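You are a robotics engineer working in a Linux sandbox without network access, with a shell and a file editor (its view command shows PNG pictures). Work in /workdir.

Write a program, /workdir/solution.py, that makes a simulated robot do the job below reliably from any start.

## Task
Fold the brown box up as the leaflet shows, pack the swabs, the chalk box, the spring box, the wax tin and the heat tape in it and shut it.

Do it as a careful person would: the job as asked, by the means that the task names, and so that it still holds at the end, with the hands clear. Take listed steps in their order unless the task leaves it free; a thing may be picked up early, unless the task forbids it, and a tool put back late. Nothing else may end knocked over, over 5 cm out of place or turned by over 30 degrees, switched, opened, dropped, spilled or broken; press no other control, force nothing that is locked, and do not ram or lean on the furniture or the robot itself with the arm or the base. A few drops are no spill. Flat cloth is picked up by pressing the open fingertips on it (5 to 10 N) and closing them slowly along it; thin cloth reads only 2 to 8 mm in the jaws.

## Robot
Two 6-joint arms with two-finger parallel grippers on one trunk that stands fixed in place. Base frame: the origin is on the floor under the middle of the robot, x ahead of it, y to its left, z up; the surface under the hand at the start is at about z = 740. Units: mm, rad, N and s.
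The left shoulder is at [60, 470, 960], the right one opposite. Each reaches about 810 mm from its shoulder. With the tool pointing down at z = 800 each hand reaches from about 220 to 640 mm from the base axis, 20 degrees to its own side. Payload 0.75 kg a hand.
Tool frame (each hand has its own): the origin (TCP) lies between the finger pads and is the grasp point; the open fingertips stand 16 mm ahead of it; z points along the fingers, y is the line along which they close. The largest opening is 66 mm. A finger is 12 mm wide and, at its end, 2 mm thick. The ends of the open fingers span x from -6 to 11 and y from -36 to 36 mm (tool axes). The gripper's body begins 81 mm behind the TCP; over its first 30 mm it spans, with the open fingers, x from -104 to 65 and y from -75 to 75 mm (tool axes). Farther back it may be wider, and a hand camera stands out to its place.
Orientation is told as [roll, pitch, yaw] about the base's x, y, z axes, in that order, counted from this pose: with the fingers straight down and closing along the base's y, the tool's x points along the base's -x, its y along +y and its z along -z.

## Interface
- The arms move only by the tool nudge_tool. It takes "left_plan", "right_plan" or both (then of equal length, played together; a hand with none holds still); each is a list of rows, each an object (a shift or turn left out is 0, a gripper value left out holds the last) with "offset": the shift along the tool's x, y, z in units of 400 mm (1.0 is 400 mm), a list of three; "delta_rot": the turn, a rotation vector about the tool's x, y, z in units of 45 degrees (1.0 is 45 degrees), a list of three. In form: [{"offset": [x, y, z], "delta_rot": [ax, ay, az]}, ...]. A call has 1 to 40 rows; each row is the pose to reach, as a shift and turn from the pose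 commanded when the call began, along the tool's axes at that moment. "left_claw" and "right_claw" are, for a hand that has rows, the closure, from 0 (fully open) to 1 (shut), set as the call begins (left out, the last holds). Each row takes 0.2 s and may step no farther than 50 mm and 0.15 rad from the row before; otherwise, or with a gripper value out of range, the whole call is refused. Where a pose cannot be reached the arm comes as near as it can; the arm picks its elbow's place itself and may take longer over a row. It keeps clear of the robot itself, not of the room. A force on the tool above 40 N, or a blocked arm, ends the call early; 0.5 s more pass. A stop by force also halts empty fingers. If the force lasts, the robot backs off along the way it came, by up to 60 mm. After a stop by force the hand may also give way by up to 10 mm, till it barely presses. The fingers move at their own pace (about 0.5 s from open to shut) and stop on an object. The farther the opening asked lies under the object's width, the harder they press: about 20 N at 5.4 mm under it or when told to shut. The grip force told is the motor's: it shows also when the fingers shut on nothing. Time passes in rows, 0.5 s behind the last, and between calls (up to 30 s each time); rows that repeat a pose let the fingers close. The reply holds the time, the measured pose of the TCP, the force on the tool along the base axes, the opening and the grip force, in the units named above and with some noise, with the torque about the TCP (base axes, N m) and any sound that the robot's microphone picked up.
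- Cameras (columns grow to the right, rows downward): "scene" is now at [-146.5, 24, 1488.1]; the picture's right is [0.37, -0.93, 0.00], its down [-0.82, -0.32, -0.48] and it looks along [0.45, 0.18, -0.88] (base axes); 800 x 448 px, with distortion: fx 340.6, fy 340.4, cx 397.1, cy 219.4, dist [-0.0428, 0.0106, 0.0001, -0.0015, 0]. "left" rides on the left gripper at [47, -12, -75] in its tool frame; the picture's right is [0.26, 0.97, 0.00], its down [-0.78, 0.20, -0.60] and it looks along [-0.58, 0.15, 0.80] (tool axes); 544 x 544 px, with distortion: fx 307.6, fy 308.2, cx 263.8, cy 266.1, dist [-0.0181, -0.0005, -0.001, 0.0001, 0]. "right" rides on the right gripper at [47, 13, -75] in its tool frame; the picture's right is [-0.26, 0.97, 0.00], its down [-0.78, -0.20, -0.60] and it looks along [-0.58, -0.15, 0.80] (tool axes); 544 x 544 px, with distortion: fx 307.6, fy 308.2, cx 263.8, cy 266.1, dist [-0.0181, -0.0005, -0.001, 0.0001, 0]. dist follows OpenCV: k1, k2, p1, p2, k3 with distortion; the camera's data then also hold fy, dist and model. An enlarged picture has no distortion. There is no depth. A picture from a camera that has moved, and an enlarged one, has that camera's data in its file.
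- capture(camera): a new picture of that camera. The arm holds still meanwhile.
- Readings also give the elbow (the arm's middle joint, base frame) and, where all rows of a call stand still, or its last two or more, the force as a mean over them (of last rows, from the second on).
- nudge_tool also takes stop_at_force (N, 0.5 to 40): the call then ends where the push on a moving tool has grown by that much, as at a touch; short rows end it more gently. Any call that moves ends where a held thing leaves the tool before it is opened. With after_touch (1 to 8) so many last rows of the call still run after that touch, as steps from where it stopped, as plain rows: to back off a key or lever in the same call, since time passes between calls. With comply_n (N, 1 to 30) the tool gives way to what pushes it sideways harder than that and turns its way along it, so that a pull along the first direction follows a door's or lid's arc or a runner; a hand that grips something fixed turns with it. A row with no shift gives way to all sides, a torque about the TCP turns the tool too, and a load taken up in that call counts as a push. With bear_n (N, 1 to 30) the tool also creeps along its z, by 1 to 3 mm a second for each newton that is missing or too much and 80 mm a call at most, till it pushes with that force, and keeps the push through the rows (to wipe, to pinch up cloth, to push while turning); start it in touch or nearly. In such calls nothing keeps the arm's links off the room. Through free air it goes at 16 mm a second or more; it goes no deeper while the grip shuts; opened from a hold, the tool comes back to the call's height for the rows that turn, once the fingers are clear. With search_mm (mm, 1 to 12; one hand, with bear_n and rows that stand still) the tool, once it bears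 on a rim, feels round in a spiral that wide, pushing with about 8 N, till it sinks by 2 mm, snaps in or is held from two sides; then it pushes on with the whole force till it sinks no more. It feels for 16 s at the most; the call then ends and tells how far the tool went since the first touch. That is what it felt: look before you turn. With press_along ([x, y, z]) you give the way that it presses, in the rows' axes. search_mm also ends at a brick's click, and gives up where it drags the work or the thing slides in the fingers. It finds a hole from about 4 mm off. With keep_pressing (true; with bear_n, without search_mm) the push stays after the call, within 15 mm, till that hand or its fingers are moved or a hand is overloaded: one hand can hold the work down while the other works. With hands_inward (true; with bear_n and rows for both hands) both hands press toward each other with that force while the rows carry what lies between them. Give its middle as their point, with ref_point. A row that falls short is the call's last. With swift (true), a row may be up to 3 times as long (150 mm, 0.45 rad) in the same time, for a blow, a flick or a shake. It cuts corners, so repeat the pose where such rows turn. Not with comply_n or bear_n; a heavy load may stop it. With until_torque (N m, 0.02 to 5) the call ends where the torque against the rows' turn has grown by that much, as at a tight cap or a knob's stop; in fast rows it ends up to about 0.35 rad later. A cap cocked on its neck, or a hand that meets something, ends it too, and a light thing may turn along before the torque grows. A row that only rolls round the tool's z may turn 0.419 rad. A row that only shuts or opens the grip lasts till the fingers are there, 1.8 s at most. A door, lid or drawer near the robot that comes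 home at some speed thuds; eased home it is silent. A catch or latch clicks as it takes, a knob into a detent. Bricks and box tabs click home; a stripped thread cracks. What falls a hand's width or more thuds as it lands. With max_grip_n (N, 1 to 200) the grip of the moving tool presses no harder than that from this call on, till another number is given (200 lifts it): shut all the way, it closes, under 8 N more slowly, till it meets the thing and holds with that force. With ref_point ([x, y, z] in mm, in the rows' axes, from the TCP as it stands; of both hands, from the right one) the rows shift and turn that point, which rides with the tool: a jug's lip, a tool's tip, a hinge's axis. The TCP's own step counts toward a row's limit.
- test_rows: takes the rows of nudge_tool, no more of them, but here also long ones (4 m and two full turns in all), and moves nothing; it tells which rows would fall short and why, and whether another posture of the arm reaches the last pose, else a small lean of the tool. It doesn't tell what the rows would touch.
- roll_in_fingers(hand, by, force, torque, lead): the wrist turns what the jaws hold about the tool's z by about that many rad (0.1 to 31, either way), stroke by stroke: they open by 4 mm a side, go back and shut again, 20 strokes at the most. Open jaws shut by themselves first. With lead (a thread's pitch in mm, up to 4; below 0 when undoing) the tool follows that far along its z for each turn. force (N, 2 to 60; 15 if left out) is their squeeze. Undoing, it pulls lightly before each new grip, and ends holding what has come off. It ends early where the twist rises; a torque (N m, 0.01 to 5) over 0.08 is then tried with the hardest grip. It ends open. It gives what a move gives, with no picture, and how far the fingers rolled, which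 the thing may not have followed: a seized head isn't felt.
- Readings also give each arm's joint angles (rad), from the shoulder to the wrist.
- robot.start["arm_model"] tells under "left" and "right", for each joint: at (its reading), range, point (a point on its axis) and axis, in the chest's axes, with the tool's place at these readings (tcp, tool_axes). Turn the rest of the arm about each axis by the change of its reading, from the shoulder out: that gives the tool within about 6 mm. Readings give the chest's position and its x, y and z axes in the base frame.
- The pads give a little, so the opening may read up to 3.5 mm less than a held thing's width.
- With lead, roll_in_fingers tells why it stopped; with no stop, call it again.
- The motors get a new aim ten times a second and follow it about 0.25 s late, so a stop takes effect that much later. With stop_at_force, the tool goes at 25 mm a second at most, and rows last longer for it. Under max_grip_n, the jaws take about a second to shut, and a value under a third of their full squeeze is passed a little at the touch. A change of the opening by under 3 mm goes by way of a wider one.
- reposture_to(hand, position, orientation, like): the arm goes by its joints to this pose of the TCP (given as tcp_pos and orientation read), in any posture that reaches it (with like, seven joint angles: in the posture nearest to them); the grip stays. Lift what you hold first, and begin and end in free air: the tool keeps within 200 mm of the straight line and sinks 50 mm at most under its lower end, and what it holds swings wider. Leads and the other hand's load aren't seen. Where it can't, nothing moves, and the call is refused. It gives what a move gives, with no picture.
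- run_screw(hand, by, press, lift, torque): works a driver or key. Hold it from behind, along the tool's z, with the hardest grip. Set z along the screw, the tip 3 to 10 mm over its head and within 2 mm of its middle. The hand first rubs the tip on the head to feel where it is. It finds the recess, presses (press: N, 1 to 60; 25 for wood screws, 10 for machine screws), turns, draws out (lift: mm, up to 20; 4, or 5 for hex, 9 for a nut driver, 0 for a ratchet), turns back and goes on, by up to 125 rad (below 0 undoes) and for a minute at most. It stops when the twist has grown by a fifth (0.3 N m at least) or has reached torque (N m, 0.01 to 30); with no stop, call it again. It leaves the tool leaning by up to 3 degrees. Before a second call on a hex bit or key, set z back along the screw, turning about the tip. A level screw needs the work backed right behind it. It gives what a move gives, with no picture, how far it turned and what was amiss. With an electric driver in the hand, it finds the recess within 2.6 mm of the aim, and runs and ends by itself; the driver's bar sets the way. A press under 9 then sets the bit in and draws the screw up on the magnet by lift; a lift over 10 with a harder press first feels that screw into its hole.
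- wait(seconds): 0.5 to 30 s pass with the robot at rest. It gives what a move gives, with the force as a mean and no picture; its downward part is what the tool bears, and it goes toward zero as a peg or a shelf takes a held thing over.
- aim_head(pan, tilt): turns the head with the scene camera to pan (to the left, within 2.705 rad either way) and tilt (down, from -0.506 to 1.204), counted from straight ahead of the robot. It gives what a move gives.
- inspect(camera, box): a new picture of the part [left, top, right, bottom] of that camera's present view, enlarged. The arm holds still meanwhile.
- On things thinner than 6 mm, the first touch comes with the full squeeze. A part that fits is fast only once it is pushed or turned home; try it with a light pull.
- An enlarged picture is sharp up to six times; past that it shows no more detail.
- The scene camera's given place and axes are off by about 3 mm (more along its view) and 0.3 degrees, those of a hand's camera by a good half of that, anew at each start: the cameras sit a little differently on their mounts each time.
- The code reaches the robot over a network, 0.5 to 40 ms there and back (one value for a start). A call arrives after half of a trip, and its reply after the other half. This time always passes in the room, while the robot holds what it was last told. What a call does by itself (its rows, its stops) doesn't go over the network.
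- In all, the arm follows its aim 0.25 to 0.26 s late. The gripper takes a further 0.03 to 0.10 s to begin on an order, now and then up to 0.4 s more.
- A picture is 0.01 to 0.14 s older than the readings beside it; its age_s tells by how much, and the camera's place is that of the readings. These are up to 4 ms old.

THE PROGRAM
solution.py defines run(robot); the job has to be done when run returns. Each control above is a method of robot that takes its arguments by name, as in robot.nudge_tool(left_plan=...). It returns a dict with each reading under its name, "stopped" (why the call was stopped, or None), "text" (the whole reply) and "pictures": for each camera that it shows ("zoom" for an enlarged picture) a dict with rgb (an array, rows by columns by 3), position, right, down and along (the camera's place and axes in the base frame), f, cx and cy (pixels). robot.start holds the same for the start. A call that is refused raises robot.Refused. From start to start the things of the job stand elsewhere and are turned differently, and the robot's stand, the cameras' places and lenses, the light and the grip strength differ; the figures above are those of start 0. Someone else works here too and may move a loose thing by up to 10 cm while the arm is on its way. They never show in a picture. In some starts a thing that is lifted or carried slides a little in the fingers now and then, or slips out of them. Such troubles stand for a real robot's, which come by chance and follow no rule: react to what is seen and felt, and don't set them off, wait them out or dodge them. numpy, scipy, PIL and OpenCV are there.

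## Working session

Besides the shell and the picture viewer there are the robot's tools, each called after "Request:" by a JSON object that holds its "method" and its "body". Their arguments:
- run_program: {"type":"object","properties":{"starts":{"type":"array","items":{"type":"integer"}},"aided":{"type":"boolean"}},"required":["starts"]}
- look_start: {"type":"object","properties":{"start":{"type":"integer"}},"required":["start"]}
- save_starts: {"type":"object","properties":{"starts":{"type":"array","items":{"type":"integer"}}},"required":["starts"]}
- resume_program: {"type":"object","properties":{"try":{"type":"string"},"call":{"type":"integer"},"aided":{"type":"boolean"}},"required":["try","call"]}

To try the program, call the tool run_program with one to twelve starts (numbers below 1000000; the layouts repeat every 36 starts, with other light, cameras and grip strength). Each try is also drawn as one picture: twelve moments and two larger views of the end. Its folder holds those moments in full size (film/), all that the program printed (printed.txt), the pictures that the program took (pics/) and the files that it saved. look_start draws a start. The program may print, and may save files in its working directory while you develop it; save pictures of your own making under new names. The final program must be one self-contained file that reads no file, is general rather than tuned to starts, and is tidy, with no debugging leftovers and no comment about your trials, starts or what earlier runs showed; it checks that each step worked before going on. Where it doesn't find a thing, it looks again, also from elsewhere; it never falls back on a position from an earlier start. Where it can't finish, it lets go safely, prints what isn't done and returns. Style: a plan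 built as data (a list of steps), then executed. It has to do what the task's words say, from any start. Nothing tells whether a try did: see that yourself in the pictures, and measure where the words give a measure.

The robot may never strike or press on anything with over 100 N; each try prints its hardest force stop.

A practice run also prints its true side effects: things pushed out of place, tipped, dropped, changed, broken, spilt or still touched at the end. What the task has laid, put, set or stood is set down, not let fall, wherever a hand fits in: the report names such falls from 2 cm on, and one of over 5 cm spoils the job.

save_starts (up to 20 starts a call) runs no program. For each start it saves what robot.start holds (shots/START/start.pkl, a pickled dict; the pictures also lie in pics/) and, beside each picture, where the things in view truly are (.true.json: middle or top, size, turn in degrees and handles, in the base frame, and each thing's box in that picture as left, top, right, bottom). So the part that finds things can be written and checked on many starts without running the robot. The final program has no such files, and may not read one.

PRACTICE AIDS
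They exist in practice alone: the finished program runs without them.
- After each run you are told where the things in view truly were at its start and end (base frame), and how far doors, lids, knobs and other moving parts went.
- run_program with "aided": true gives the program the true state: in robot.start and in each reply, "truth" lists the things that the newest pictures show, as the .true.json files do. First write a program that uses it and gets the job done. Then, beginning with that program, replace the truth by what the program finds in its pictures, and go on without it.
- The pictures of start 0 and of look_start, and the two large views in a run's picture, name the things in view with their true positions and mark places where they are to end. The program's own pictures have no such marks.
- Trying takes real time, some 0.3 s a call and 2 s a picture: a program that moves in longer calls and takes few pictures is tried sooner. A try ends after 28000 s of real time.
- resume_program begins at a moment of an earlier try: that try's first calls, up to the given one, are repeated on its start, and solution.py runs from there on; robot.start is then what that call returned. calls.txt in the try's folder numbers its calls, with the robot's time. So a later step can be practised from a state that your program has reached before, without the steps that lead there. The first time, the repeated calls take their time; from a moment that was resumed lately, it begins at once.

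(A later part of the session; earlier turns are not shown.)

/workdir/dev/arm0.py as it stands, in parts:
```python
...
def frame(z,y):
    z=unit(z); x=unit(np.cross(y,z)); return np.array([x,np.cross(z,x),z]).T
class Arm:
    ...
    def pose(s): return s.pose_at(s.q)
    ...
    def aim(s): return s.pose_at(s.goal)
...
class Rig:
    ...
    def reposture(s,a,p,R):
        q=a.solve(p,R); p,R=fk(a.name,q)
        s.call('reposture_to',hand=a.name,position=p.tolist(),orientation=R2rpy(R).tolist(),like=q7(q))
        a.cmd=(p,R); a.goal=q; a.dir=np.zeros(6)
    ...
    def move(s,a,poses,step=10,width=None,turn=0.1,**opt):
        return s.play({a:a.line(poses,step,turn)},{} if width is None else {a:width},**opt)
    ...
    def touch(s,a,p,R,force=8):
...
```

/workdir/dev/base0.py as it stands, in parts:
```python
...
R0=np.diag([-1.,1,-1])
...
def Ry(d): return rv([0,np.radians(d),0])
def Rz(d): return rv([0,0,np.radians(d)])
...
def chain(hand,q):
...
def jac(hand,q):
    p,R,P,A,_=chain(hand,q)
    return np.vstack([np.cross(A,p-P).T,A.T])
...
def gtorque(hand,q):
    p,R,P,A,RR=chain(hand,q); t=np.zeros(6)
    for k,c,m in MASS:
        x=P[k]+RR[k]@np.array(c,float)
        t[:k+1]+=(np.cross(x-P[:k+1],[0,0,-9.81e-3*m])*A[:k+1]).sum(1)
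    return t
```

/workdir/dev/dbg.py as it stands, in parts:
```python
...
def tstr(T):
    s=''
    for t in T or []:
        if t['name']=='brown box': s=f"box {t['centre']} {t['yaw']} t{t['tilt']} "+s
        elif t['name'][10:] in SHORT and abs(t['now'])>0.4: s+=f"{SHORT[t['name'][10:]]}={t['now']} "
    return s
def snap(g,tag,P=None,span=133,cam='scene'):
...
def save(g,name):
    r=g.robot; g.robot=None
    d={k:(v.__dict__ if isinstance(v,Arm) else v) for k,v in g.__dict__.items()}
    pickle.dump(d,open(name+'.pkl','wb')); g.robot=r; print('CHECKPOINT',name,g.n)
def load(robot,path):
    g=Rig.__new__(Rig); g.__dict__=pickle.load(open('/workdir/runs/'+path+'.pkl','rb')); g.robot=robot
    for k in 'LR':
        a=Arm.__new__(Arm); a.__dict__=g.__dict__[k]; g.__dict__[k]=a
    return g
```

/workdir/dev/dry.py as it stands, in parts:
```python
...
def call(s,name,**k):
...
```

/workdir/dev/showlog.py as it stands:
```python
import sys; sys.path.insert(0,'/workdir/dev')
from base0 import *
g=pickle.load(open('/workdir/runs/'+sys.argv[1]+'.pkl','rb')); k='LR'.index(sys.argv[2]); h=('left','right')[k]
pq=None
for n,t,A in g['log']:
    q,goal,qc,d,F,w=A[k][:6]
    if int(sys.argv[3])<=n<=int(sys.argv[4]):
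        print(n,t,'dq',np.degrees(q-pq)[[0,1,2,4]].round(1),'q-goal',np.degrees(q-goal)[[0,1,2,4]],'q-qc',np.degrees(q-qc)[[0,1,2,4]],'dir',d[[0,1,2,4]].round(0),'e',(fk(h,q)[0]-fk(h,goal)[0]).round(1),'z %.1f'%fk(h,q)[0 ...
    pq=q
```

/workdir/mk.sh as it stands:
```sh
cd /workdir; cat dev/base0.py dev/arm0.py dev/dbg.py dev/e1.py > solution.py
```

Request:
{"method": "resume_program", "body": {"try": "025_start23", "call": 40, "aided": true}}

```text
start 23: the program ran to its end; ended at 129 s after 37 calls; force stops 0; side effects: none; picture: runs/027_start23/film.png
truly, at the start (base frame, mm): brown box middle [437.0, -215.0, 741.0], turned -172.0 degrees; swabs middle [480.0, 182.0, 750.0], turned 115.0 degrees; brown box inside top [438.0, -217.0, 743.0], turned -172.0 degrees; chalk box middle [384.0, 276.0, 749.0], turned -116.0 degrees; spring box middle [562.0, 44.0, 750.0], turned -142.0 degrees; wax tin middle [440.0, 73.0, 750.0], turned 112.0 degrees; heat tape middle [288.0, 33.0, 749.0], turned 78.0 degrees; brown box right front ear middle [290.0, -113.0, 741.0], turned to -0.0 degrees (shut 90.0, open 0.0); brown box front wall middle [420.0, -96.0, 741.0], turned to -0.0 degrees (shut 90.0, open 0.0); brown box wall top middle [416.0, -69.0, 741.0], turned to -0.0 degrees (shut 90.0, open 0.0); brown box right side middle [308.0, -234.0, 741.0], turned to 0.0 degrees (shut 90.0, open 0.0); brown box inner wall middle [412.0, -42.0, 741.0], turned to 0.0 degrees (shut 90.0, open 0.0); brown box left front ear middle [549.0, -75.0, 741.0], turned to -0.0 degrees (shut 90.0, open 0.0); brown box right back ear middle [326.0, -353.0, 741.0], turned to 0.0 degrees (shut 90.0, open 0.0); brown box back wall middle [455.0, -335.0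, 741.0], turned to -0.0 degrees (shut 90.0, open 0.0); brown box left side middle [567.0, -196.0, 741.0], turned to 0.0 degrees (shut 90.0, open 0.0)
truly, at the end (base frame, mm): brown box middle [409.0, -223.0, 741.0], turned -171.0 degrees; swabs middle [480.0, 182.0, 750.0], turned 115.0 degrees; brown box inside top [409.0, -225.0, 743.0], turned -171.0 degrees; chalk box middle [384.0, 276.0, 749.0], turned -116.0 degrees; spring box middle [562.0, 44.0, 750.0], turned -142.0 degrees; wax tin middle [440.0, 73.0, 750.0], turned 112.0 degrees; heat tape middle [288.0, 33.0, 749.0], turned 78.0 degrees; brown box left side middle [536.0, -203.0, 751.0], turned to 23.8 degrees (shut 90.0, open 0.0); brown box left back ear middle [554.0, -322.0, 751.0], turned to 0.1 degrees (shut 90.0, open 0.0); brown box left front ear middle [517.0, -82.0, 751.0], turned to -0.0 degrees (shut 90.0, open 0.0); brown box back wall middle [427.0, -342.0, 741.0], turned to -0.0 degrees (shut 90.0, open 0.0); brown box front wall middle [390.0, -104.0, 742.0], turned to 0.2 degrees (shut 90.0, open 0.0); brown box wall top middle [386.0, -76.0, 742.0], turned to -0.0 degrees (shut 90.0, open 0.0); brown box inner wall middle [382.0, -50.0, 742.0], turned to -0.0 degrees (shut 90.0, open 0.0); brown box left lid wing middle [565.0, -441.0, 742.0], turned to 0.0 degrees (shut 90.0, open 0.0); brown box right side middle [280.0, -243.0, 742.0], turned to 0.2 degrees (shut 90.0, open 0.0)
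truly, parts that move: brown box right front ear turns from 90 (shut) to 0 (open) degrees: -0 at the start, -0 to -0 on the way, -0 at the end; brown box front wall turns from 90 (shut) to 0 (open) degrees: -0 at the start, -0 to 0.2 on the way, 0.2 at the end; brown box wall top turns from 90 (shut) to 0 (open) degrees: -0 at the start, -0 to -0 on the way, -0 at the end; brown box right side turns from 90 (shut) to 0 (open) degrees: 0 at the start, 0 to 0.2 on the way, 0.2 at the end; brown box inner wall turns from 90 (shut) to 0 (open) degrees: 0 at the start, 0 to 0 on the way, -0 at the end; brown box left front ear turns from 90 (shut) to 0 (open) degrees: -0 at the start, -0 to -0 on the way, -0 at the end; brown box right back ear turns from 90 (shut) to 0 (open) degrees: 0 at the start, 0 to 0.2 on the way, 0.2 at the end; brown box back wall turns from 90 (shut) to 0 (open) degrees: -0 at the start, -0 to 0.2 on the way, -0 at the end
50 in [94.4  1.9] [158.4   0.5] [-13.  -8.  23.] [443.0, -217.0, 741.0] -172.0 t0 LS=13.9 
51 shut [95.9  2.3] [150.5   0.4] [-10.  -5.  27.] [444.0, -217.0, 741.0] -172.0 t0 LS=14.1 
52 14 [96.   3.6] [147.1  16. ] [12.  6. 12.] [444.0, -217.0, 741.0] -172.0 t0 LS=33.5 
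53 28 [97.9  5. ] [138.9  26.7] [10.  7.  8.] [440.0, -219.0, 741.0] -172.0 t0 LS=46.9 
54 40 [97.3  4.9] [130.4  32.1] [7. 5. 6.] [436.0, -220.0, 741.0] -172.0 t0 LS=55.7 
CHECKPOINT a 54
55 open [97.8 11.1] [147.9  53.8] [-2. -1. -4.] [431.0, -223.0, 741.0] -172.0 t0 LS=23.7 
56 5s [99.3 13.1] [149.2  56.1] [ 1. -0. -3.] [431.0, -223.0, 741.0] -172.0 t0 LS=23.7 
57 down [85.  12.2] [150.9  12.1] [3. 2. 4.] [431.0, -223.0, 741.0] -172.0 t0 LS=23.7 
58 pinch [104.2  25.1] [117.1  25.5] [9. 4. 4.] [410.0, -223.0, 741.0] -171.0 t0 LS=45.9 
59 open [77.7 24.4] [143.2  26.1] [-0. -0.  0.] [409.0, -223.0, 741.0] -171.0 t0 LS=24.3 
60 5s [77.3 23.4] [142.8  25. ] [ 0. -0.  1.] [409.0, -223.0, 741.0] -171.0 t0 LS=24.3 
CHECKPOINT b 60
62 20 [103.9  13.7] [103.9  13.7] [11.  7. -7.] [409.0, -223.0, 741.0] -171.0 t0 LS=23.8 
63 84.1 r20 box [409.0, -223.0, 741.0] -171.0 t0 LS=23.8 
65 open [74.6 61.4] [140.5  61.8] [-13.  -6.   1.] [409.0, -223.0, 741.0] -171.0 t0 LS=23.8 
67 35 [99.9 11.4] [99.9 11.4] [ 8.  6. -8.] [409.0, -223.0, 741.0] -171.0 t0 LS=23.8 
68 91.0 r35 box [409.0, -223.0, 741.0] -171.0 t0 LS=23.8 
70 open [74.3 60.4] [139.8  60.4] [-12.  -6.   1.] [409.0, -223.0, 741.0] -171.0 t0 LS=23.8 
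72 50 [98.1  9.5] [98.1  9.5] [3. 1. 4.] [409.0, -223.0, 741.0] -171.0 t0 LS=23.8 
73 98.9 r50 box [409.0, -223.0, 741.0] -171.0 t0 LS=23.8 
75 open [73.6 59.9] [139.5  60.1] [-12.  -6.   1.] [409.0, -223.0, 741.0] -171.0 t0 LS=23.8 
76 5s [75.  60.8] [140.9  61. ] [-10.  -6.   1.] [409.0, -223.0, 741.0] -171.0 t0 LS=23.8 
CHECKPOINT c 76
77 25s [75.1 59.6] [141.   59.7] [-3. -2.  0.] [409.0, -223.0, 741.0] -171.0 t0 LS=23.8
```

```bash
cd /workdir; cat > dev/e1.py <<'E'
def run(robot):
    g=load(robot,'027_start23/b'); L,R=g.L,g.R
    Bp,BR=g.B; W=lambda *p:Bp+BR@np.array(p,float); Bf=lambda p:BR.T@(p-Bp)
    def st(tag=''): print(g.n,tag,Bf(R.pose[0]).round(1),R.force.round(),tstr(g.last['truth'])[4:])
    def upd(): Bp[:2]=[t for t in g.last['truth'] if t['name']=='brown box'][0]['centre'][:2]
    upd()
    O=lambda roll: BR@Ry(-roll)@Rz(90)@R0
    R.at=np.array([0,-33.,0]); g.move(R,[(W(140,-50,60),O(0)),(W(158,-50,60),O(-6)),(W(158,-50,6),O(-6))])
    t=np.radians(42); RL=frame([np.sin(t)*.44,-np.sin(t)*.9,-np.cos(t)],[-.44,.9,0])
    g.reposture(L,W(-50,80,70),RL); g.move(L,[(W(-50,80,25),RL)],20,width=0); g.touch(L,W(-50,80,3),RL,12); st('hold')
    g.move(R,[(W(149,-50,6),O(-6)),(W(138,-50,20),O(-6)),(W(122,-50,30),O(0))],4); st('70')
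    save(g,'a')
    for x,z in ((108,30),(91,30),(78,20),(72,9)):
        upd();g.move(R,[(W(108,-50,32),O(0)),(W(x,-50,z),O(0))],6); st(x); snap(g,f'x{x}',W(110,-20,20),100)
        g.move(R,[(W(108,-50,32),O(0)),(W(150,-50,32),O(0))],8); st('rel')
    g.call('wait',seconds=10); st('10s');save(g,'c')
E
sh mk.sh; python3 dev/dry.py 23
```

```text
dry ok
```

Request:
{"method": "resume_program", "body": {"try": "027_start23", "call": 60, "aided": true}}

```text
start 23: the program ran to its end; ended at 128 s after 24 calls; force stops 0; side effects: kit box is still touched; picture: runs/028_start23/film.png
truly, at the start (base frame, mm): brown box middle [437.0, -215.0, 741.0], turned -172.0 degrees; swabs middle [480.0, 182.0, 750.0], turned 115.0 degrees; brown box inside top [438.0, -217.0, 743.0], turned -172.0 degrees; chalk box middle [384.0, 276.0, 749.0], turned -116.0 degrees; spring box middle [562.0, 44.0, 750.0], turned -142.0 degrees; wax tin middle [440.0, 73.0, 750.0], turned 112.0 degrees; heat tape middle [288.0, 33.0, 749.0], turned 78.0 degrees; brown box right front ear middle [290.0, -113.0, 741.0], turned to -0.0 degrees (shut 90.0, open 0.0); brown box front wall middle [420.0, -96.0, 741.0], turned to -0.0 degrees (shut 90.0, open 0.0); brown box wall top middle [416.0, -69.0, 741.0], turned to -0.0 degrees (shut 90.0, open 0.0); brown box right side middle [308.0, -234.0, 741.0], turned to 0.0 degrees (shut 90.0, open 0.0); brown box inner wall middle [412.0, -42.0, 741.0], turned to 0.0 degrees (shut 90.0, open 0.0); brown box left front ear middle [549.0, -75.0, 741.0], turned to -0.0 degrees (shut 90.0, open 0.0); brown box right back ear middle [326.0, -353.0, 741.0], turned to 0.0 degrees (shut 90.0, open 0.0); brown box back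 wall middle [455.0, -335.0, 741.0], turned to -0.0 degrees (shut 90.0, open 0.0); brown box left side middle [567.0, -196.0, 741.0], turned to 0.0 degrees (shut 90.0, open 0.0)
truly, at the end (base frame, mm): brown box middle [398.0, -230.0, 741.0], turned -176.0 degrees; swabs middle [480.0, 182.0, 750.0], turned 115.0 degrees; brown box inside top [398.0, -232.0, 743.0], turned -176.0 degrees; chalk box middle [384.0, 276.0, 749.0], turned -116.0 degrees; spring box middle [562.0, 44.0, 750.0], turned -142.0 degrees; wax tin middle [440.0, 73.0, 750.0], turned 112.0 degrees; heat tape middle [288.0, 33.0, 749.0], turned 78.0 degrees; brown box left side middle [525.0, -222.0, 754.0], turned to 29.9 degrees (shut 90.0, open 0.0); brown box front wall middle [390.0, -110.0, 742.0], turned to 1.0 degrees (shut 90.0, open 0.0); brown box wall top middle [389.0, -82.0, 742.0], turned to -0.0 degrees (shut 90.0, open 0.0); brown box right front ear middle [260.0, -116.0, 742.0], turned to 1.1 degrees (shut 90.0, open 0.0); brown box left back ear middle [532.0, -342.0, 753.0], turned to 0.1 degrees (shut 90.0, open 0.0); brown box inner wall middle [387.0, -56.0, 743.0], turned to -0.0 degrees (shut 90.0, open 0.0); brown box right side middle [267.0, -238.0, 742.0], turned to 0.2 degrees (shut 90.0, open 0.0); brown box back wall middle [405.0, -351.0, 742.0], turned to -0.0 degrees (shut 90.0, open 0.0); brown box left front ear middle [517.0, -100.0, 753.0], turned to -0.0 degrees (shut 90.0, open 0.0)
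truly, parts that move: brown box right front ear turns from 90 (shut) to 0 (open) degrees: -0 at the start, -0 to 1.1 on the way, 1.1 at the end; brown box front wall turns from 90 (shut) to 0 (open) degrees: -0 at the start, -0 to 1.1 on the way, 1 at the end; brown box wall top turns from 90 (shut) to 0 (open) degrees: -0 at the start, -0 to -0 on the way, -0 at the end; brown box right side turns from 90 (shut) to 0 (open) degrees: 0 at the start, 0 to 0.2 on the way, 0.2 at the end; brown box inner wall turns from 90 (shut) to 0 (open) degrees: 0 at the start, 0 to 0 on the way, -0 at the end; brown box left front ear turns from 90 (shut) to 0 (open) degrees: -0 at the start, -0 to -0 on the way, -0 at the end; brown box right back ear turns from 90 (shut) to 0 (open) degrees: 0 at the start, 0 to 0 on the way, 0 at the end; brown box back wall turns from 90 (shut) to 0 (open) degrees: -0 at the start, -1.3 to 0.2 on the way, -0 at the end
70 hold [157.  -49.9   4.4] [-4. -1.  3.] [409.0, -223.0, 741.0] -171.0 t0 LS=24.3 
71 70 [127.1 -59.6  30.2] [18.  5. -8.] [403.0, -227.0, 743.0] -174.0 t1 LS=48.9 FW=1.1 RF=1.0 BW=-1.3 
CHECKPOINT a 71
72 108 [116.7 -61.8  32.7] [ 8. -0.  4.] [398.0, -230.0, 741.0] -176.0 t0 LS=63.0 FW=1.0 RF=1.0 
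73 98.3 x108 box [398.0, -230.0, 741.0] -176.0 t0 LS=63.0 FW=1.0 RF=1.0 
74 rel [150.4 -49.   32.3] [-13.  -5.   3.] [398.0, -230.0, 742.0] -176.0 t0 LS=30.0 FW=1.1 RF=1.1 
75 91 [ 92.6 -49.7  32.1] [12.  7. -6.] [398.0, -230.0, 742.0] -176.0 t0 FW=1.1 LS=30.0 RF=1.1 
76 103.0 x91 box [398.0, -230.0, 742.0] -176.0 t0 FW=1.1 LS=30.0 RF=1.1 
77 rel [150.6 -49.8  32.9] [-12.  -6.   2.] [398.0, -230.0, 742.0] -176.0 t0 LS=30.0 FW=1.1 RF=1.1 
78 78 [ 78.4 -49.4  21.2] [12.  6. -5.] [398.0, -230.0, 742.0] -176.0 t0 FW=1.1 RF=1.1 LS=30.0 
79 108.4 x78 box [398.0, -230.0, 742.0] -176.0 t0 FW=1.1 RF=1.1 LS=30.0 
80 rel [150.2 -49.9  32.1] [-13.  -6.   2.] [398.0, -230.0, 742.0] -176.0 t0 LS=30.0 FW=1.1 RF=1.1 
81 72 [ 73.7 -50.   10.6] [11.  6. -6.] [398.0, -230.0, 742.0] -176.0 t0 FW=1.1 RF=1.1 LS=30.0 
82 114.7 x72 box [398.0, -230.0, 742.0] -176.0 t0 FW=1.1 RF=1.1 LS=30.0 
83 rel [151.  -49.5  33.2] [-12.  -6.   2.] [398.0, -230.0, 741.0] -176.0 t0 LS=30.0 FW=1.1 RF=1.1 
84 10s [152.6 -50.1  33.1] [-6. -3.  1.] [398.0, -230.0, 741.0] -176.0 t0 LS=29.9 FW=1.0 RF=1.1 
CHECKPOINT c 84
```

```bash
cd /workdir; cat > dev/e1.py <<'E'
def run(robot):
    g=load(robot,'028_start23/c'); L,R=g.L,g.R
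    Bp,BR=g.B; W=lambda *p:Bp+BR@np.array(p,float); Bf=lambda p:BR.T@(p-Bp)
    def upd():
        t=[t for t in g.last['truth'] if t['name']=='brown box'][0]; Bp[:2]=t['centre'][:2]; BR[:]=Rz(t['yaw']+180)
    def st(tag=''): upd(); print(g.n,tag,Bf(R.pose[0]).round(1),(R.pose[0]-R.aim[0]).round(1),R.force.round(),tstr(g.last['truth'])[4:])
    upd()
    O=lambda roll: BR@Ry(-roll)@Rz(90)@R0
    for x,z in ((108,28),(92,28),(80,24),(74,16),(72,9)):
        g.move(R,[(W(156,-50,25),O(-14)),(W(156,-50,8),O(-14)),(W(143,-50,8),O(-14)),(W(135,-50,15),O(-14)),(W(120,-50,25),O(-14)),(W(108,-50,28),O(-10)),(W(x,-50,z),O(0))],6); st(x); snap(g,f'x{x}',W(110,-20,20),130)
        g.move(R,[(W(108,-50,30),O(0)),(W(156,-50,25),O(-14))],8); st('rel')
    g.call('wait',seconds=10); st('10s');save(g,'c')
E
sh mk.sh; python3 dev/dry.py 23
```

```text
Traceback (most recent call last):
  File "/workdir/dev/dry.py", line 19, in <module>
    with contextlib.redirect_stdout(io.StringIO()): G['run'](Rb)
                                                    ~~~~~~~~^^^^
  File "solution.py", line 203, in run
    g.move(R,[(W(108,-50,30),O(0)),(W(156,-50,25),O(-14))],8); st('rel')
    ~~~~~~^^^^^^^^^^^^^^^^^^^^^^^^^^^^^^^^^^^^^^^^^^^^^^^^^^^
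  File "solution.py", line 146, in move
    return s.play({a:a.line(poses,step,turn)},{} if width is None else {a:width},**opt)
                     ~~~~~~^^^^^^^^^^^^^^^^^
  File "solution.py", line 92, in line
    q2=s.solve(p0+(p-p0)*k/n,Ra@rv(w*k/n),q)
  File "solution.py", line 84, in solve
    if not c: raise ValueError(f'{s.name} cannot reach {p} {R[:,2]} {R[:,1]}')
              ^^^^^^^^^^^^^^^^^^^^^^^^^^^^^^^^^^^^^^^^^^^^^^^^^^^^^^^^^^^^^^^^
ValueError: right cannot reach [ 598.44 -242.8   765.  ] [-0.24 -0.03 -0.97] [-0.96 -0.14  0.24]
```

```bash
cd /workdir; sed -i 's/,-50,/,-60,/g' dev/e1.py; sh mk.sh; cat >> dev/dry.py <<'E'
E
sed -i 's/r\[.pictures.\]=dict(S\[.pictures.\],zoom=S\[.pictures.\]\[.scene.\]); s.last=S/r["pictures"]=dict(S["pictures"],zoom=S["pictures"]["scene"]); s.last=s.last or S/' dev/dry.py; python3 dev/dry.py 23
```

```text
dry ok
```

Request:
{"method": "resume_program", "body": {"try": "028_start23", "call": 84, "aided": true}}

```text
start 23: the program ran to its end; ended at 177 s after 16 calls; force stops 0; side effects: kit box is still touched; picture: runs/029_start23/film.png
truly, at the start (base frame, mm): brown box middle [437.0, -215.0, 741.0], turned -172.0 degrees; swabs middle [480.0, 182.0, 750.0], turned 115.0 degrees; brown box inside top [438.0, -217.0, 743.0], turned -172.0 degrees; chalk box middle [384.0, 276.0, 749.0], turned -116.0 degrees; spring box middle [562.0, 44.0, 750.0], turned -142.0 degrees; wax tin middle [440.0, 73.0, 750.0], turned 112.0 degrees; heat tape middle [288.0, 33.0, 749.0], turned 78.0 degrees; brown box right front ear middle [290.0, -113.0, 741.0], turned to -0.0 degrees (shut 90.0, open 0.0); brown box front wall middle [420.0, -96.0, 741.0], turned to -0.0 degrees (shut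 90.0, open 0.0); brown box wall top middle [416.0, -69.0, 741.0], turned to -0.0 degrees (shut 90.0, open 0.0); brown box right side middle [308.0, -234.0, 741.0], turned to 0.0 degrees (shut 90.0, open 0.0); brown box inner wall middle [412.0, -42.0, 741.0], turned to 0.0 degrees (shut 90.0, open 0.0); brown box left front ear middle [549.0, -75.0, 741.0], turned to -0.0 degrees (shut 90.0, open 0.0); brown box right back ear middle [326.0, -353.0, 741.0], turned to 0.0 degrees (shut 90.0, open 0.0); brown box back wall middle [455.0, -335.0, 741.0], turned to -0.0 degrees (shut 90.0, open 0.0); brown box left side middle [567.0, -196.0, 741.0], turned to 0.0 degrees (shut 90.0, open 0.0)
truly, at the end (base frame, mm): brown box middle [363.0, -246.0, 741.0], turned 166.0 degrees; swabs middle [480.0, 182.0, 750.0], turned 115.0 degrees; brown box inside top [363.0, -247.0, 743.0], turned 166.0 degrees; chalk box middle [384.0, 276.0, 749.0], turned -116.0 degrees; spring box middle [562.0, 44.0, 750.0], turned -142.0 degrees; wax tin middle [440.0, 73.0, 750.0], turned 112.0 degrees; heat tape middle [288.0, 33.0, 749.0], turned 78.0 degrees; brown box left side middle [475.0, -274.0, 764.0], turned to 68.3 degrees (shut 90.0, open 0.0); brown box front wall middle [393.0, -129.0, 742.0], turned to 0.4 degrees (shut 90.0, open 0.0); brown box left back ear middle [446.0, -391.0, 764.0], turned to -1.3 degrees (shut 90.0, open 0.0); brown box wall top middle [400.0, -102.0, 742.0], turned to -0.0 degrees (shut 90.0, open 0.0); brown box right front ear middle [267.0, -95.0, 742.0], turned to 1.0 degrees (shut 90.0, open 0.0); brown box inner wall middle [406.0, -76.0, 742.0], turned to -0.0 degrees (shut 90.0, open 0.0); brown box right side middle [237.0, -214.0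, 742.0], turned to 0.2 degrees (shut 90.0, open 0.0); brown box back wall middle [334.0, -363.0, 742.0], turned to -0.0 degrees (shut 90.0, open 0.0); brown box left front ear middle [506.0, -156.0, 764.0], turned to -1.3 degrees (shut 90.0, open 0.0)
truly, parts that move: brown box right front ear turns from 90 (shut) to 0 (open) degrees: -0 at the start, -0 to 1.1 on the way, 1 at the end; brown box front wall turns from 90 (shut) to 0 (open) degrees: -0 at the start, -0 to 1.1 on the way, 0.4 at the end; brown box wall top turns from 90 (shut) to 0 (open) degrees: -0 at the start, -0 to -0 on the way, -0 at the end; brown box right side turns from 90 (shut) to 0 (open) degrees: 0 at the start, 0 to 0.2 on the way, 0.2 at the end; brown box inner wall turns from 90 (shut) to 0 (open) degrees: 0 at the start, 0 to 0 on the way, -0 at the end; brown box left front ear turns from 90 (shut) to 0 (open) degrees: -0 at the start, -1.4 to -0 on the way, -1.3 at the end; brown box right back ear turns from 90 (shut) to 0 (open) degrees: 0 at the start, 0 to 0 on the way, 0 at the end; brown box back wall turns from 90 (shut) to 0 (open) degrees: -0 at the start, -1.3 to -0 on the way, -0 at the end
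85 108 [127.6 -56.8  31.6] [ 7.7 -9.5  3.6] [16.  4. -6.] [390.0, -235.0, 742.0] 180.0 t0 FW=1.0 LS=61.1 RF=1.1 
86 132.9 x108 box [390.0, -235.0, 742.0] 180.0 t0 FW=1.0 LS=61.1 RF=1.1 
87 rel [165.1 -48.   25.6] [0.4 0.4 0.6] [-16.  -4.   2.] [384.0, -238.0, 742.0] 177.0 t0 LS=32.0 FW=0.9 RF=1.1 
88 92 [114.1 -58.   33.9] [10.4 -9.7  5.9] [16. -0. -3.] [377.0, -241.0, 741.0] 173.0 t0 FW=0.9 LS=78.7 RF=1.1 
89 140.5 x92 box [377.0, -241.0, 741.0] 173.0 t0 FW=0.9 LS=78.7 RF=1.1 
90 rel [158.8 -56.1  26. ] [-0.1 -0.1  1. ] [-12.  -5.   2.] [375.0, -242.0, 742.0] 172.0 t0 LS=38.0 FW=1.0 RF=1.1 
91 80 [103. -58.  33.] [13.2 -8.1  9. ] [15.  1. -0.] [369.0, -244.0, 741.0] 169.0 t0 FW=1.0 LS=95.0 RF=1.1 
92 147.5 x80 box [369.0, -244.0, 741.0] 169.0 t0 FW=1.0 LS=95.1 RF=1.1 
93 rel [158.4 -55.9  25.5] [0.6 1.1 0.5] [-12.  -2.   3.] [368.0, -244.0, 741.0] 168.0 t0 LS=46.5 FW=0.9 RF=1.1 
94 74 [ 90.8 -58.9  26.7] [12.3 -4.8 10.7] [11.  0.  3.] [365.0, -245.0, 741.0] 167.0 t0 FW=0.8 LS=122.2 RF=1.0 
95 155.3 x74 box [365.0, -245.0, 741.0] 167.0 t0 FW=0.8 LS=122.2 RF=1.0 
96 rel [157.5 -56.3  24.8] [-0.3 -0.2 -0.2] [-12.  -4.   2.] [364.0, -246.0, 742.0] 166.0 t0 LS=61.1 FW=0.7 RF=1.0 
97 72 [ 87.2 -59.6  20.7] [14.8 -3.3 11.7] [15.  2.  3.] [364.0, -246.0, 741.0] 166.0 t0 LS=134.8 LB=-0.8 RF=1.0 LF=-1.0 
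98 163.4 x72 box [364.0, -246.0, 741.0] 166.0 t0 LS=134.8 LB=-0.8 RF=1.0 LF=-1.0 
99 rel [155.9 -58.8  25.3] [-0.8  1.2  0.3] [-11.  -3.   2.] [363.0, -246.0, 742.0] 166.0 t0 LS=68.3 LB=-1.3 RF=1.0 LF=-1.4 
100 10s [156.6 -58.1  24.9] [ 0.   1.7 -0.1] [-7. -2.  1.] [363.0, -246.0, 741.0] 166.0 t0 LS=68.3 LB=-1.3 RF=1.0 LF=-1.3 
CHECKPOINT c 100
```

View /workdir/runs/029_start23/snaps1.jpg

```text
The path /workdir/runs/029_start23/snaps1.jpg does not exist. Please provide a valid path.
```

```bash
cd /workdir; ls runs/029_start23; python3 dev/showlog.py 029_start23/c R 85 100; cat > /tmp/a.py <<'E'
import sys; sys.path.insert(0,'/workdir/dev')
from base0 import *
g=pickle.load(open('/workdir/runs/029_start23/c.pkl','rb'))
X=[];Y=[];G=[]
for n,t,A in g['log']:
    for k,h in enumerate(('left','right')):
        if len(A[k])<7: continue
        q,goal,qc,d,F,w,T=A[k]
        if not d.any(): continue
        J=jac(h,q); J[:3]/=1000
        X.append(np.degrees(q-qc)); Y.append(J.T@np.r_[F,T]); G.append(gtorque(h,q))
X=np.array(X);Y=np.array(Y);G=np.array(G)
for j in range(6):
    A=np.c_[Y[:,j],G[:,j],np.ones(len(X))]
    c=np.linalg.lstsq(A,X[:,j],rcond=None)[0]; print(j,c.round(3),'res',(A@c-X[:,j]).std().round(3),'sd',X[:,j].std().round(3))
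E
python3 /tmp/a.py
```

```text
c.pkl
calls.txt
film
film.png
pics
printed.txt
snaps0.jpg
solution.py
85 132.9 dq [-1.5 -7.8 15.7 -8.3] q-goal [-1.26 -0.23 -0.32 -0.15] q-qc [-1.41  1.89 -0.43  0.15] dir [ 1. -1.  1. -1.] e [ 7.6 -8.8  3.2] z 787.3
87 135.6 dq [ -3.6  13.6 -25.9  25.9] q-goal [ 0.06 -0.23  0.31 -0.42] q-qc [ 0.21  0.21  1.25 -0.75] dir [-1.  1. -1.  1.] e [0.2 0.4 0.5] z 788.7
88 140.5 dq [  3.4 -19.5  36.7 -31.3] q-goal [-1.53 -0.43 -0.54 -0.25] q-qc [-1.68  1.51 -0.66  0.07] dir [ 1. -1.  1. -1.] e [10.4 -8.7  5.3] z 789.3
90 142.8 dq [ -5.5  13.9 -25.7  25.5] q-goal [ 0.02 -0.42  0.56 -0.57] q-qc [ 0.17 -0.01  1.47 -0.9 ] dir [-1.  1. -1.  1.] e [-0.2 -0.1  0.9] z 789.1
91 147.5 dq [  6.  -17.3  32.5 -29.6] q-goal [-1.67 -0.82 -0.65 -0.44] q-qc [-1.82  1.01 -0.77 -0.12] dir [ 1. -1.  1. -1.] e [13.  -7.5  8.1] z 788.1
93 150.2 dq [ -7.   14.7 -27.3  26.9] q-goal [ 0.18 -0.04 -0.05 -0.14] q-qc [ 0.33  0.35  0.84 -0.46] dir [-1.  1. -1.  1.] e [0.5 1.2 0.3] z 788.6
94 155.3 dq [  8.1 -16.   31.6 -30. ] q-goal [-1.25 -1.17 -0.6  -0.25] q-qc [-1.4   0.6  -0.73  0.07] dir [ 1. -1.  1. -1.] e [12.1 -4.4  9.9] z 781.9
96 158.3 dq [ -8.9  14.5 -28.4  28.2] q-goal [-0.1  -0.17  0.38 -0.42] q-qc [ 0.05  0.2   1.26 -0.74] dir [-1.  1. -1.  1.] e [-0.3 -0.2 -0.2] z 788.1
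97 163.4 dq [  9.1 -14.4  30.  -30.1] q-goal [-1.23 -1.12 -1.04 -0.03] q-qc [-1.38  0.63 -1.18  0.3 ] dir [ 1. -1.  1. -1.] e [14.5 -3.2 10.8] z 775.8
99 166.6 dq [ -9.1  13.7 -28.8  29.4] q-goal [ 0.24 -0.29  0.47 -0.49] q-qc [ 0.39  0.07  1.35 -0.81] dir [-1.  1. -1.  1.] e [-1.   1.2  0.2] z 788.5
100 177.1 dq [ 0.   0.2 -0.3  0.2] q-goal [ 0.24 -0.06  0.13 -0.32] q-qc [ 0.39  0.3   1.   -0.64] dir [-1.  1. -1.  1.] e [-0.1  1.6 -0.2] z 788.1
0 [0.61 0.   0.  ] res 0.221 sd 0.505
1 [ 0.17 -0.13  1.99] res 0.595 sd 0.964
2 [ 0.16 -0.2   0.66] res 0.366 sd 0.694
3 [0.38 0.95 0.03] res 0.319 sd 0.34
4 [-0.01 -0.62  0.13] res 0.382 sd 0.398
5 [0.22 1.46 0.03] res 0.342 sd 0.346
```

```bash
cd /workdir; cat > dev/e1.py <<'E'
def run(robot):
    g=load(robot,'029_start23/c'); L,R=g.L,g.R
    Bp,BR=g.B; W=lambda *p:Bp+BR@np.array(p,float); Bf=lambda p:BR.T@(p-Bp)
    def upd():
        t=[t for t in g.last['truth'] if t['name']=='brown box'][0]; Bp[:2]=t['centre'][:2]; BR[:]=Rz(t['yaw']+180)
    def st(tag=''): upd(); print(g.n,tag,Bf(R.pose[0]).round(1),(R.pose[0]-R.aim[0]).round(1),R.force.round(),tstr(g.last['truth'])[4:])
    upd()
    O=lambda roll: BR@Ry(-roll)@Rz(90)@R0
    for x,z,hold in ((74,14,30),(66,2,0),(64,-8,0),(64,-8,10)):
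        g.move(R,[(W(130,-40,28),O(-5)),(W(108,-40,32),O(0)),(W(85,-40,25),O(0)),(W(74,-40,14),O(0)),(W(x,-40,z),O(0))],6); st(x)
        if hold: g.call('wait',seconds=hold); st('held')
        snap(g,f'x{x}',W(110,-20,20),130)
        g.move(R,[(W(85,-40,25),O(0)),(W(108,-40,32),O(0)),(W(135,-40,28),O(-5))],8); st('rel')
    g.call('wait',seconds=10); st('10s'); snap(g,f'end',W(110,-20,20),130); save(g,'c')
E
sh mk.sh; python3 dev/dry.py 23
```

```text
dry ok
```

Request:
{"method": "resume_program", "body": {"try": "029_start23", "call": 100, "aided": true}}

```text
start 23: the program ran to its end; ended at 257 s after 16 calls; force stops 1, the hardest at 40 N; side effects: kit box is still touched; picture: runs/030_start23/film.png
truly, at the start (base frame, mm): brown box middle [437.0, -215.0, 741.0], turned -172.0 degrees; swabs middle [480.0, 182.0, 750.0], turned 115.0 degrees; brown box inside top [438.0, -217.0, 743.0], turned -172.0 degrees; chalk box middle [384.0, 276.0, 749.0], turned -116.0 degrees; spring box middle [562.0, 44.0, 750.0], turned -142.0 degrees; wax tin middle [440.0, 73.0, 750.0], turned 112.0 degrees; heat tape middle [288.0, 33.0, 749.0], turned 78.0 degrees; brown box right front ear middle [290.0, -113.0, 741.0], turned to -0.0 degrees (shut 90.0, open 0.0); brown box front wall middle [420.0, -96.0, 741.0], turned to -0.0 degrees (shut 90.0, open 0.0); brown box wall top middle [416.0, -69.0, 741.0], turned to -0.0 degrees (shut 90.0, open 0.0); brown box right side middle [308.0, -234.0, 741.0], turned to 0.0 degrees (shut 90.0, open 0.0); brown box inner wall middle [412.0, -42.0, 741.0], turned to 0.0 degrees (shut 90.0, open 0.0); brown box left front ear middle [549.0, -75.0, 741.0], turned to -0.0 degrees (shut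 90.0, open 0.0); brown box right back ear middle [326.0, -353.0, 741.0], turned to 0.0 degrees (shut 90.0, open 0.0); brown box back wall middle [455.0, -335.0, 741.0], turned to -0.0 degrees (shut 90.0, open 0.0); brown box left side middle [567.0, -196.0, 741.0], turned to 0.0 degrees (shut 90.0, open 0.0)
truly, at the end (base frame, mm): brown box middle [342.0, -241.0, 741.0], turned 166.0 degrees; swabs middle [480.0, 182.0, 750.0], turned 115.0 degrees; brown box inside top [342.0, -243.0, 743.0], turned 166.0 degrees; chalk box middle [384.0, 276.0, 749.0], turned -116.0 degrees; spring box middle [562.0, 44.0, 750.0], turned -142.0 degrees; wax tin middle [440.0, 73.0, 750.0], turned 112.0 degrees; heat tape middle [288.0, 33.0, 749.0], turned 78.0 degrees; brown box left side middle [447.0, -268.0, 766.0], turned to 85.3 degrees (shut 90.0, open 0.0); brown box front wall middle [372.0, -124.0, 742.0], turned to 0.2 degrees (shut 90.0, open 0.0); brown box wall top middle [379.0, -97.0, 742.0], turned to -0.0 degrees (shut 90.0, open 0.0); brown box left back ear middle [422.0, -385.0, 765.0], turned to -10.4 degrees (shut 90.0, open 0.0); brown box inner wall middle [385.0, -71.0, 742.0], turned to -0.0 degrees (shut 90.0, open 0.0); brown box right front ear middle [246.0, -90.0, 742.0], turned to 0.9 degrees (shut 90.0, open 0.0); brown box right side middle [215.0, -209.0, 742.0], turned to 0.1 degrees (shut 90.0, open 0.0); brown box left front ear middle [482.0, -151.0, 765.0], turned to -10.3 degrees (shut 90.0, open 0.0); brown box back wall middle [312.0, -358.0, 741.0], turned to -0.0 degrees (shut 90.0, open 0.0)
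truly, parts that move: brown box right front ear turns from 90 (shut) to 0 (open) degrees: -0 at the start, -0 to 1.1 on the way, 0.9 at the end; brown box front wall turns from 90 (shut) to 0 (open) degrees: -0 at the start, -0 to 1 on the way, 0.2 at the end; brown box wall top turns from 90 (shut) to 0 (open) degrees: -0 at the start, -0 to -0 on the way, -0 at the end; brown box right side turns from 90 (shut) to 0 (open) degrees: 0 at the start, 0 to 0.2 on the way, 0.1 at the end; brown box inner wall turns from 90 (shut) to 0 (open) degrees: 0 at the start, 0 to 0 on the way, -0 at the end; brown box left front ear turns from 90 (shut) to 0 (open) degrees: -0 at the start, -22 to -0 on the way, -10.3 at the end; brown box right back ear turns from 90 (shut) to 0 (open) degrees: 0 at the start, 0 to 0 on the way, 0 at the end; brown box back wall turns from 90 (shut) to 0 (open) degrees: -0 at the start, -0.4 to 0.1 on the way, -0 at the end
101 74 [ 86.3 -39.2  22.3] [12.1 -2.2  8.3] [ 8.  0. 11.] [363.0, -246.0, 741.0] 166.0 t0 LS=136.1 RF=1.0 LB=-2.8 LF=-2.8 
102 held [ 84.2 -39.7  20.9] [10.  -2.2  6.9] [ 5. -0. 11.] [363.0, -246.0, 741.0] 166.0 t0 LS=139.3 RF=1.0 LB=-10.0 LF=-10.0 
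103 211.9 x74 box [363.0, -246.0, 741.0] 166.0 t0 LS=139.3 RF=1.0 LB=-10.0 LF=-10.0 
104 rel [135.8 -37.1  29.1] [0.2 0.5 1.1] [-10.  -3.   2.] [363.0, -246.0, 741.0] 165.0 t0 LS=83.0 RF=1.0 LB=-0.9 LF=-0.9 
105 66 [ 85.1 -38.4  18.2] [18.9 -3.4 16.2] [ 5. -3. 26.] [363.0, -246.0, 741.0] 165.0 t0 LS=142.4 RF=1.0 LB=-14.9 LF=-14.9 
106 218.4 x66 box [363.0, -246.0, 741.0] 165.0 t0 LS=142.5 RF=1.0 LB=-15.1 LF=-15.1 
107 rel [137.1 -38.4  28.8] [1.4 1.  0.8] [-9. -4.  2.] [362.0, -246.0, 741.0] 165.0 t0 LS=83.6 RF=1.0 LB=-4.3 LF=-4.3 
108 64 [ 86.3 -36.6  15.4] [22.5 -2.5 23.4] [-1. -6. 38.] [362.0, -246.0, 741.0] 165.0 t0 LS=144.9 RF=1.0 LB=-21.9 LF=-22.0 
109 225.4 x64 box [362.0, -246.0, 741.0] 165.0 t0 LS=144.9 RF=1.0 LB=-21.9 LF=-22.0 
110 rel [138.7 -35.6  27.9] [ 1.5  0.1 -0.1] [-11.  -3.   2.] [360.0, -247.0, 741.0] 164.0 t0 LS=84.6 RF=1.0 LB=-8.7 LF=-8.7 
!! 111 stopped in row 19 (right hand): the force on the tool passed its limit at 40 N (the readings are from after the stop); the commanded pose is now the measured one []
111 64 [ 88.4 -38.3  17.3] [0. 0. 0.] [-3. -2.  3.] [360.0, -246.0, 741.0] 164.0 t0 LS=142.1 RF=1.0 LB=-20.0 LF=-20.0 
112 held [ 89.5 -37.9  17.9] [1.2 0.1 0.6] [-0. -1.  4.] [360.0, -246.0, 741.0] 164.0 t0 LS=137.2 RF=0.9 LB=-10.5 LF=-10.5 
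113 243.8 x64 box [360.0, -246.0, 741.0] 164.0 t0 LS=137.2 RF=0.9 LB=-10.5 LF=-10.5 
114 rel [154.5 -42.5  32.6] [2.9 2.  4.6] [-10.  -3.   2.] [342.0, -241.0, 741.0] 166.0 t0 LS=85.3 LB=-10.4 RF=0.9 LF=-10.3 
115 10s [155.7 -42.2  32.9] [4.2 2.1 4.9] [-6. -2.  1.] [342.0, -241.0, 741.0] 166.0 t0 LS=85.3 LB=-10.4 RF=0.9 LF=-10.3 
116 256.9 end box [342.0, -241.0, 741.0] 166.0 t0 LS=85.3 LB=-10.4 RF=0.9 LF=-10.3 
CHECKPOINT c 116
```

View /workdir/runs/030_start23/snaps0.jpg

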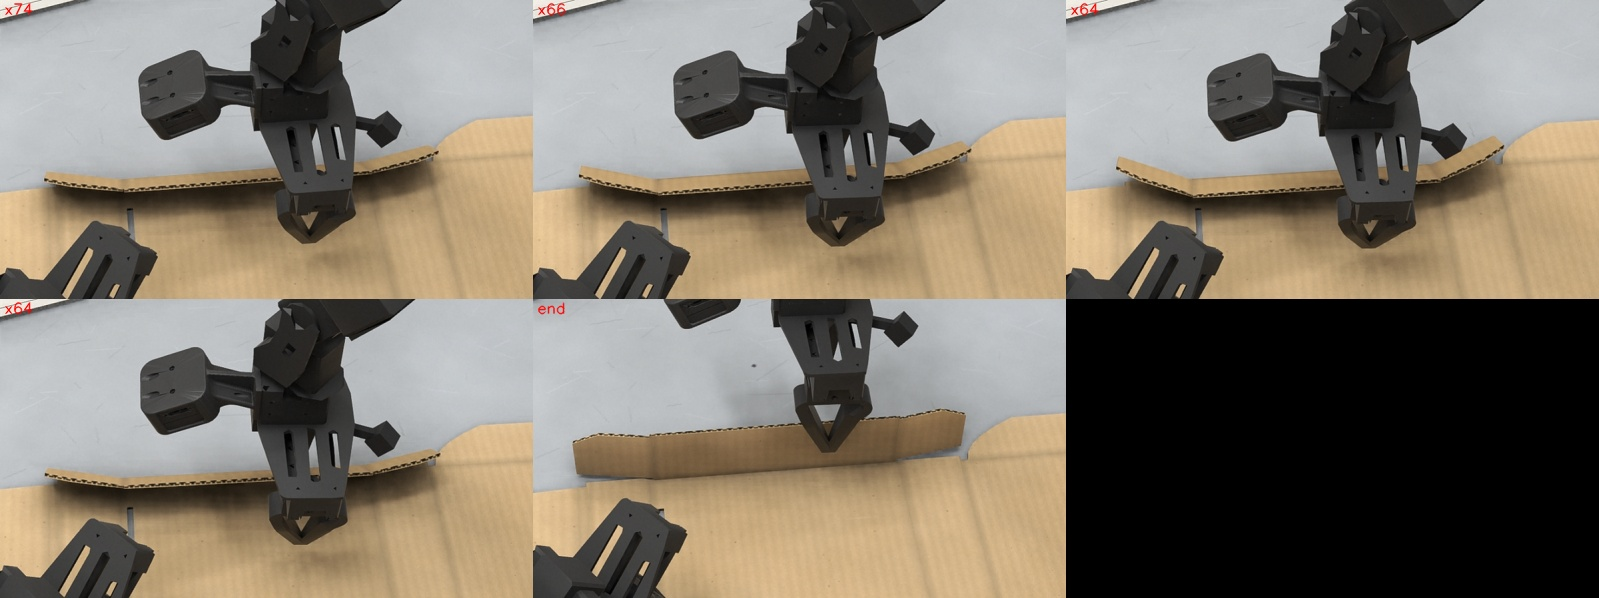

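```bash
cd /workdir; cat > /tmp/a.py <<'E'
import sys; sys.path.insert(0,'/workdir/dev')
from base0 import *
import base0
D=[]
for f,mx in (('030_start23/c',110),('022_start23/c',99),('021_start23/c',99)):
  g=pickle.load(open(f'/workdir/runs/{f}.pkl','rb'))
  for n,t,A in g['log']:
    for k,h in enumerate(('left','right')):
        q,goal,qc,d,F,w=A[k][:6]
        if d.any() and n<=mx: D.append((h,q,qc,F))
print(len(D))
def gb(h,q):
    p,R,P,A,RR=chain(h,q); out=[]
    for k,c in ((1,(100,0,0)),(1,(0,0,100)),(2,(0,0,100)),(4,(0,0,100)),(5,(100,0,0))):
        t=np.zeros(6); t[:k+1]=(np.cross(RR[k]@np.array(c,float),[0,0,-9.81e-3])*A[:k+1]).sum(1); out.append(t)
    return np.array(out).T
for mode in ('ls','full','3j'):
    X=[];Y=[]
    for h,q,qc,F in D:
        J=jac(h,q); J[:3]/=1000
        M={'ls':np.linalg.pinv(J[:3].T),'full':np.linalg.pinv(J.T)[:3],'3j':np.c_[np.linalg.inv(J[:3,:3].T),np.zeros((3,3))]}[mode]
        X.append(np.c_[M*(q-qc),-M@gb(h,q)]);Y.append(F)
    X=np.vstack(X);Y=np.concatenate(Y)
    c=np.linalg.lstsq(X,Y,rcond=1e-6)[0]; print(mode,c,(X@c-Y).std())
E
python3 /tmp/a.py; python3 -c "import mujoco; print(mujoco.__version__)"
```

```text
226
ls [ 61.07 210.69 214.67 204.11 108.25   0.    -0.25   4.78   1.13   1.01   0.81] 3.879774429638115
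full [ 64.79 127.57 104.52  -3.33 -83.07  -5.11  -0.81   4.7    1.74  -0.     0.  ] 4.2902637353606305
3j [ 67.33 159.89 136.48  -0.    -0.     0.    -0.44   4.52   1.32   1.62   1.9 ] 4.035387547080809
3.10.0
```

```bash
cd /workdir; cat >> /tmp/a.py <<'E'
from scipy.optimize import least_squares
for mode in ('ls','full','3j'):
  for hand in ('left','right'):
    X=[];Y=[]
    for h,q,qc,F in D:
        if h!=hand: continue
        J=jac(h,q); J[:3]/=1000
        M={'ls':np.linalg.pinv(J[:3].T),'full':np.linalg.pinv(J.T)[:3],'3j':np.c_[np.linalg.inv(J[:3,:3].T),np.zeros((3,3))]}[mode]
        X.append(np.c_[M*(q-qc),-M@gb(h,q)]);Y.append(F)
    X=np.vstack(X);Y=np.concatenate(Y)
    c=least_squares(lambda c:X@c-Y,np.zeros(11),loss='cauchy').x; r=(X@c-Y); print(mode,hand,c,np.median(abs(r)).round(2))
for (h,q,qc,F),e in list(zip([d for d in D if d[0]=='right'],r.reshape(-1,3)))[:100:3]: print(np.degrees(q-qc),F,e.round(0))
E
python3 /tmp/a.py
```

```text
226
ls [ 61.07 210.69 214.67 204.11 108.25   0.    -0.25   4.78   1.13   1.01   0.81] 3.879774429638115
full [ 64.79 127.57 104.52  -3.33 -83.07  -5.11  -0.81   4.7    1.74  -0.     0.  ] 4.2902637353606305
3j [ 67.33 159.89 136.48  -0.    -0.     0.    -0.44   4.52   1.32   1.62   1.9 ] 4.035387547080809
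ls left [      63.02      203.02      134.7       423.37      135.53 -2935535.73       -4.72        8.41       -1.16        3.66        0.87] 0.72
ls right [   76.44   259.32   393.63    -6.64   315.43 25501.73     1.33     2.78     0.62    -1.6      0.96] 1.56
full left [ 56.33 170.13 103.26  -6.39 -33.91   0.31   0.58   3.62   1.39   0.     0.  ] 0.74
full right [  63.66  134.79  171.14   -5.58 -206.16  -12.65    0.71    2.73    2.15    0.     -0.  ] 1.92
3j left [       63.22       183.83       140.52 -13560960.35  -1853522.85 -12324621.04        -0.94         5.12         0.21         3.27         1.77] 0.82
3j right [ 7.17e+01  1.83e+02  2.43e+02  1.42e+09  2.08e+09  5.92e+08  1.98e-01  3.51e+00  1.25e+00 -1.62e+00  2.18e+00] 2.06
[ 0.01  1.06 -0.55 -0.02  0.6  -0.02] [-0.4  0.3  3.3] [15.  7. -8.]
[0.01 0.68 0.44 0.04 0.39 0.1 ] [-18.6  -9.    3.9] [8. 3. 3.]
[ 0.01  0.55  0.12 -0.13  0.38  0.17] [-19.4  -9.6   4.6] [15.  7.  1.]
[-0.03  2.48 -0.27 -0.09  0.63  0.01] [21.7 10.8 -5.9] [-6. -3. -8.]
[-0.03  0.25  0.35 -0.09  0.47  0.01] [-16.8  -8.8   6.8] [7. 3. 2.]
[ 0.1   0.58 -0.83  0.23  0.63  0.05] [15.4  7.9  7.2] [ -2.  -1. -10.]
[-0.02 -0.22 -0.84 -0.33  0.22  0.05] [ 3.9  0.9 14.7] [  2.   2. -11.]
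[ 0.16  0.45  1.07 -0.44 -0.56  0.32] [-17.2  -8.4   0.6] [-5. -3. 10.]
[ 0.05  0.61  0.27 -0.1   0.07  0.2 ] [-13.7  -6.5   2. ] [7. 3. 3.]
[ 0.    2.56  0.06  0.05  0.49 -0.12] [-0.5  0.  -5.7] [12.  6. -7.]
[ 0.   -1.02 -0.84 -0.02  0.42 -0.03] [ 7.7  4.3 18.8] [-5. -3. -8.]
[ 0.14  0.51 -0.05  0.41  0.04 -0.26] [1.9 0.9 1. ] [-4. -2. -1.]
[ 0.05  0.44 -0.06 -0.04  0.15 -0.1 ] [3.3 1.7 3.6] [-5. -2.  1.]
[-0.02  2.43  0.38 -0.21  0.14 -0.  ] [12.2  6.4 -6.3] [-8. -4. -3.]
[-0.02  0.44  0.27 -0.16  0.5   0.12] [-12.1  -6.7   6.1] [4. 3. 1.]
[-0.11 -0.01 -1.38  0.23  0.24 -0.5 ] [12.3  6.5 11.6] [  3.   1. -13.]
[ 0.09  1.84  0.32  1.07 -0.22 -1.23] [-1.7 -0.6 -4.3] [ 3.  1. -4.]
[ 0.08  0.96  0.12 -0.21 -0.02  0.32] [8.6 4.2 3.6] [-10.  -4.  -4.]
[ 0.13  0.43 -0.25 -0.3   0.37 -0.05] [3.  1.3 3.9] [-1.  0. -1.]
[ 0.13  0.54 -0.13 -0.19  0.25 -0.05] [1.4 1.3 2.4] [-0. -0.  0.]
[ 0.13  0.54 -0.02 -0.19  0.25 -0.05] [-3.6 -1.   2.7] [3. 1. 1.]
[ 0.13  0.6  -0.02 -0.19  0.25 -0.05] [-4.1 -1.3  2.6] [4. 1. 0.]
[ 0.33  0.54  0.66 -0.09  0.    0.65] [-13.3  -5.4   2.6] [2. 1. 3.]
[ 0.01  2.03 -0.41 -0.08  0.7   0.3 ] [12.   6.2 -4.8] [ -0.  -0. -11.]
[ 0.23  0.36  0.8  -0.03 -0.21  0.38] [-12.   -5.9   1.8] [-2.  0.  6.]
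[ 0.21  0.21  1.25 -0.36 -0.75  0.32] [-16.   -4.1   1.9] [-7. -4. 12.]
[-1.82  1.01 -0.77 -0.07 -0.12 -0.24] [14.7  0.6 -0.4] [ -1.  -1. -10.]
[ 0.05  0.2   1.26 -0.05 -0.74  0.13] [-12.   -3.5   2.5] [-8. -3. 10.]
[ 0.39  0.3   1.   -0.35 -0.64  0.32] [-7.3 -1.9  1.3] [-9. -2.  8.]
[ 0.25  0.17  0.88 -0.39 -0.26  0.38] [-10.4  -2.7   2.1] [-4. -2.  7.]
[-1.72 -2.47 -1.29 -0.68  0.35  0.54] [-0.7 -5.6 37.8] [  3.   1. -16.]
[ 0.05  1.99  0.54  0.02 -0.13  0.28] [-1.2 -0.2 -7. ] [3. 2. 1.]
[ 0.05  0.36 -0.11  0.3  -0.13 -0.39] [2.1 1.6 3. ] [ 0. -0.  2.]
[-0.06 -0.1   0.1   0.3   0.22 -0.51] [-1.3 -0.4  9.8] [-1. -1.  1.]
```

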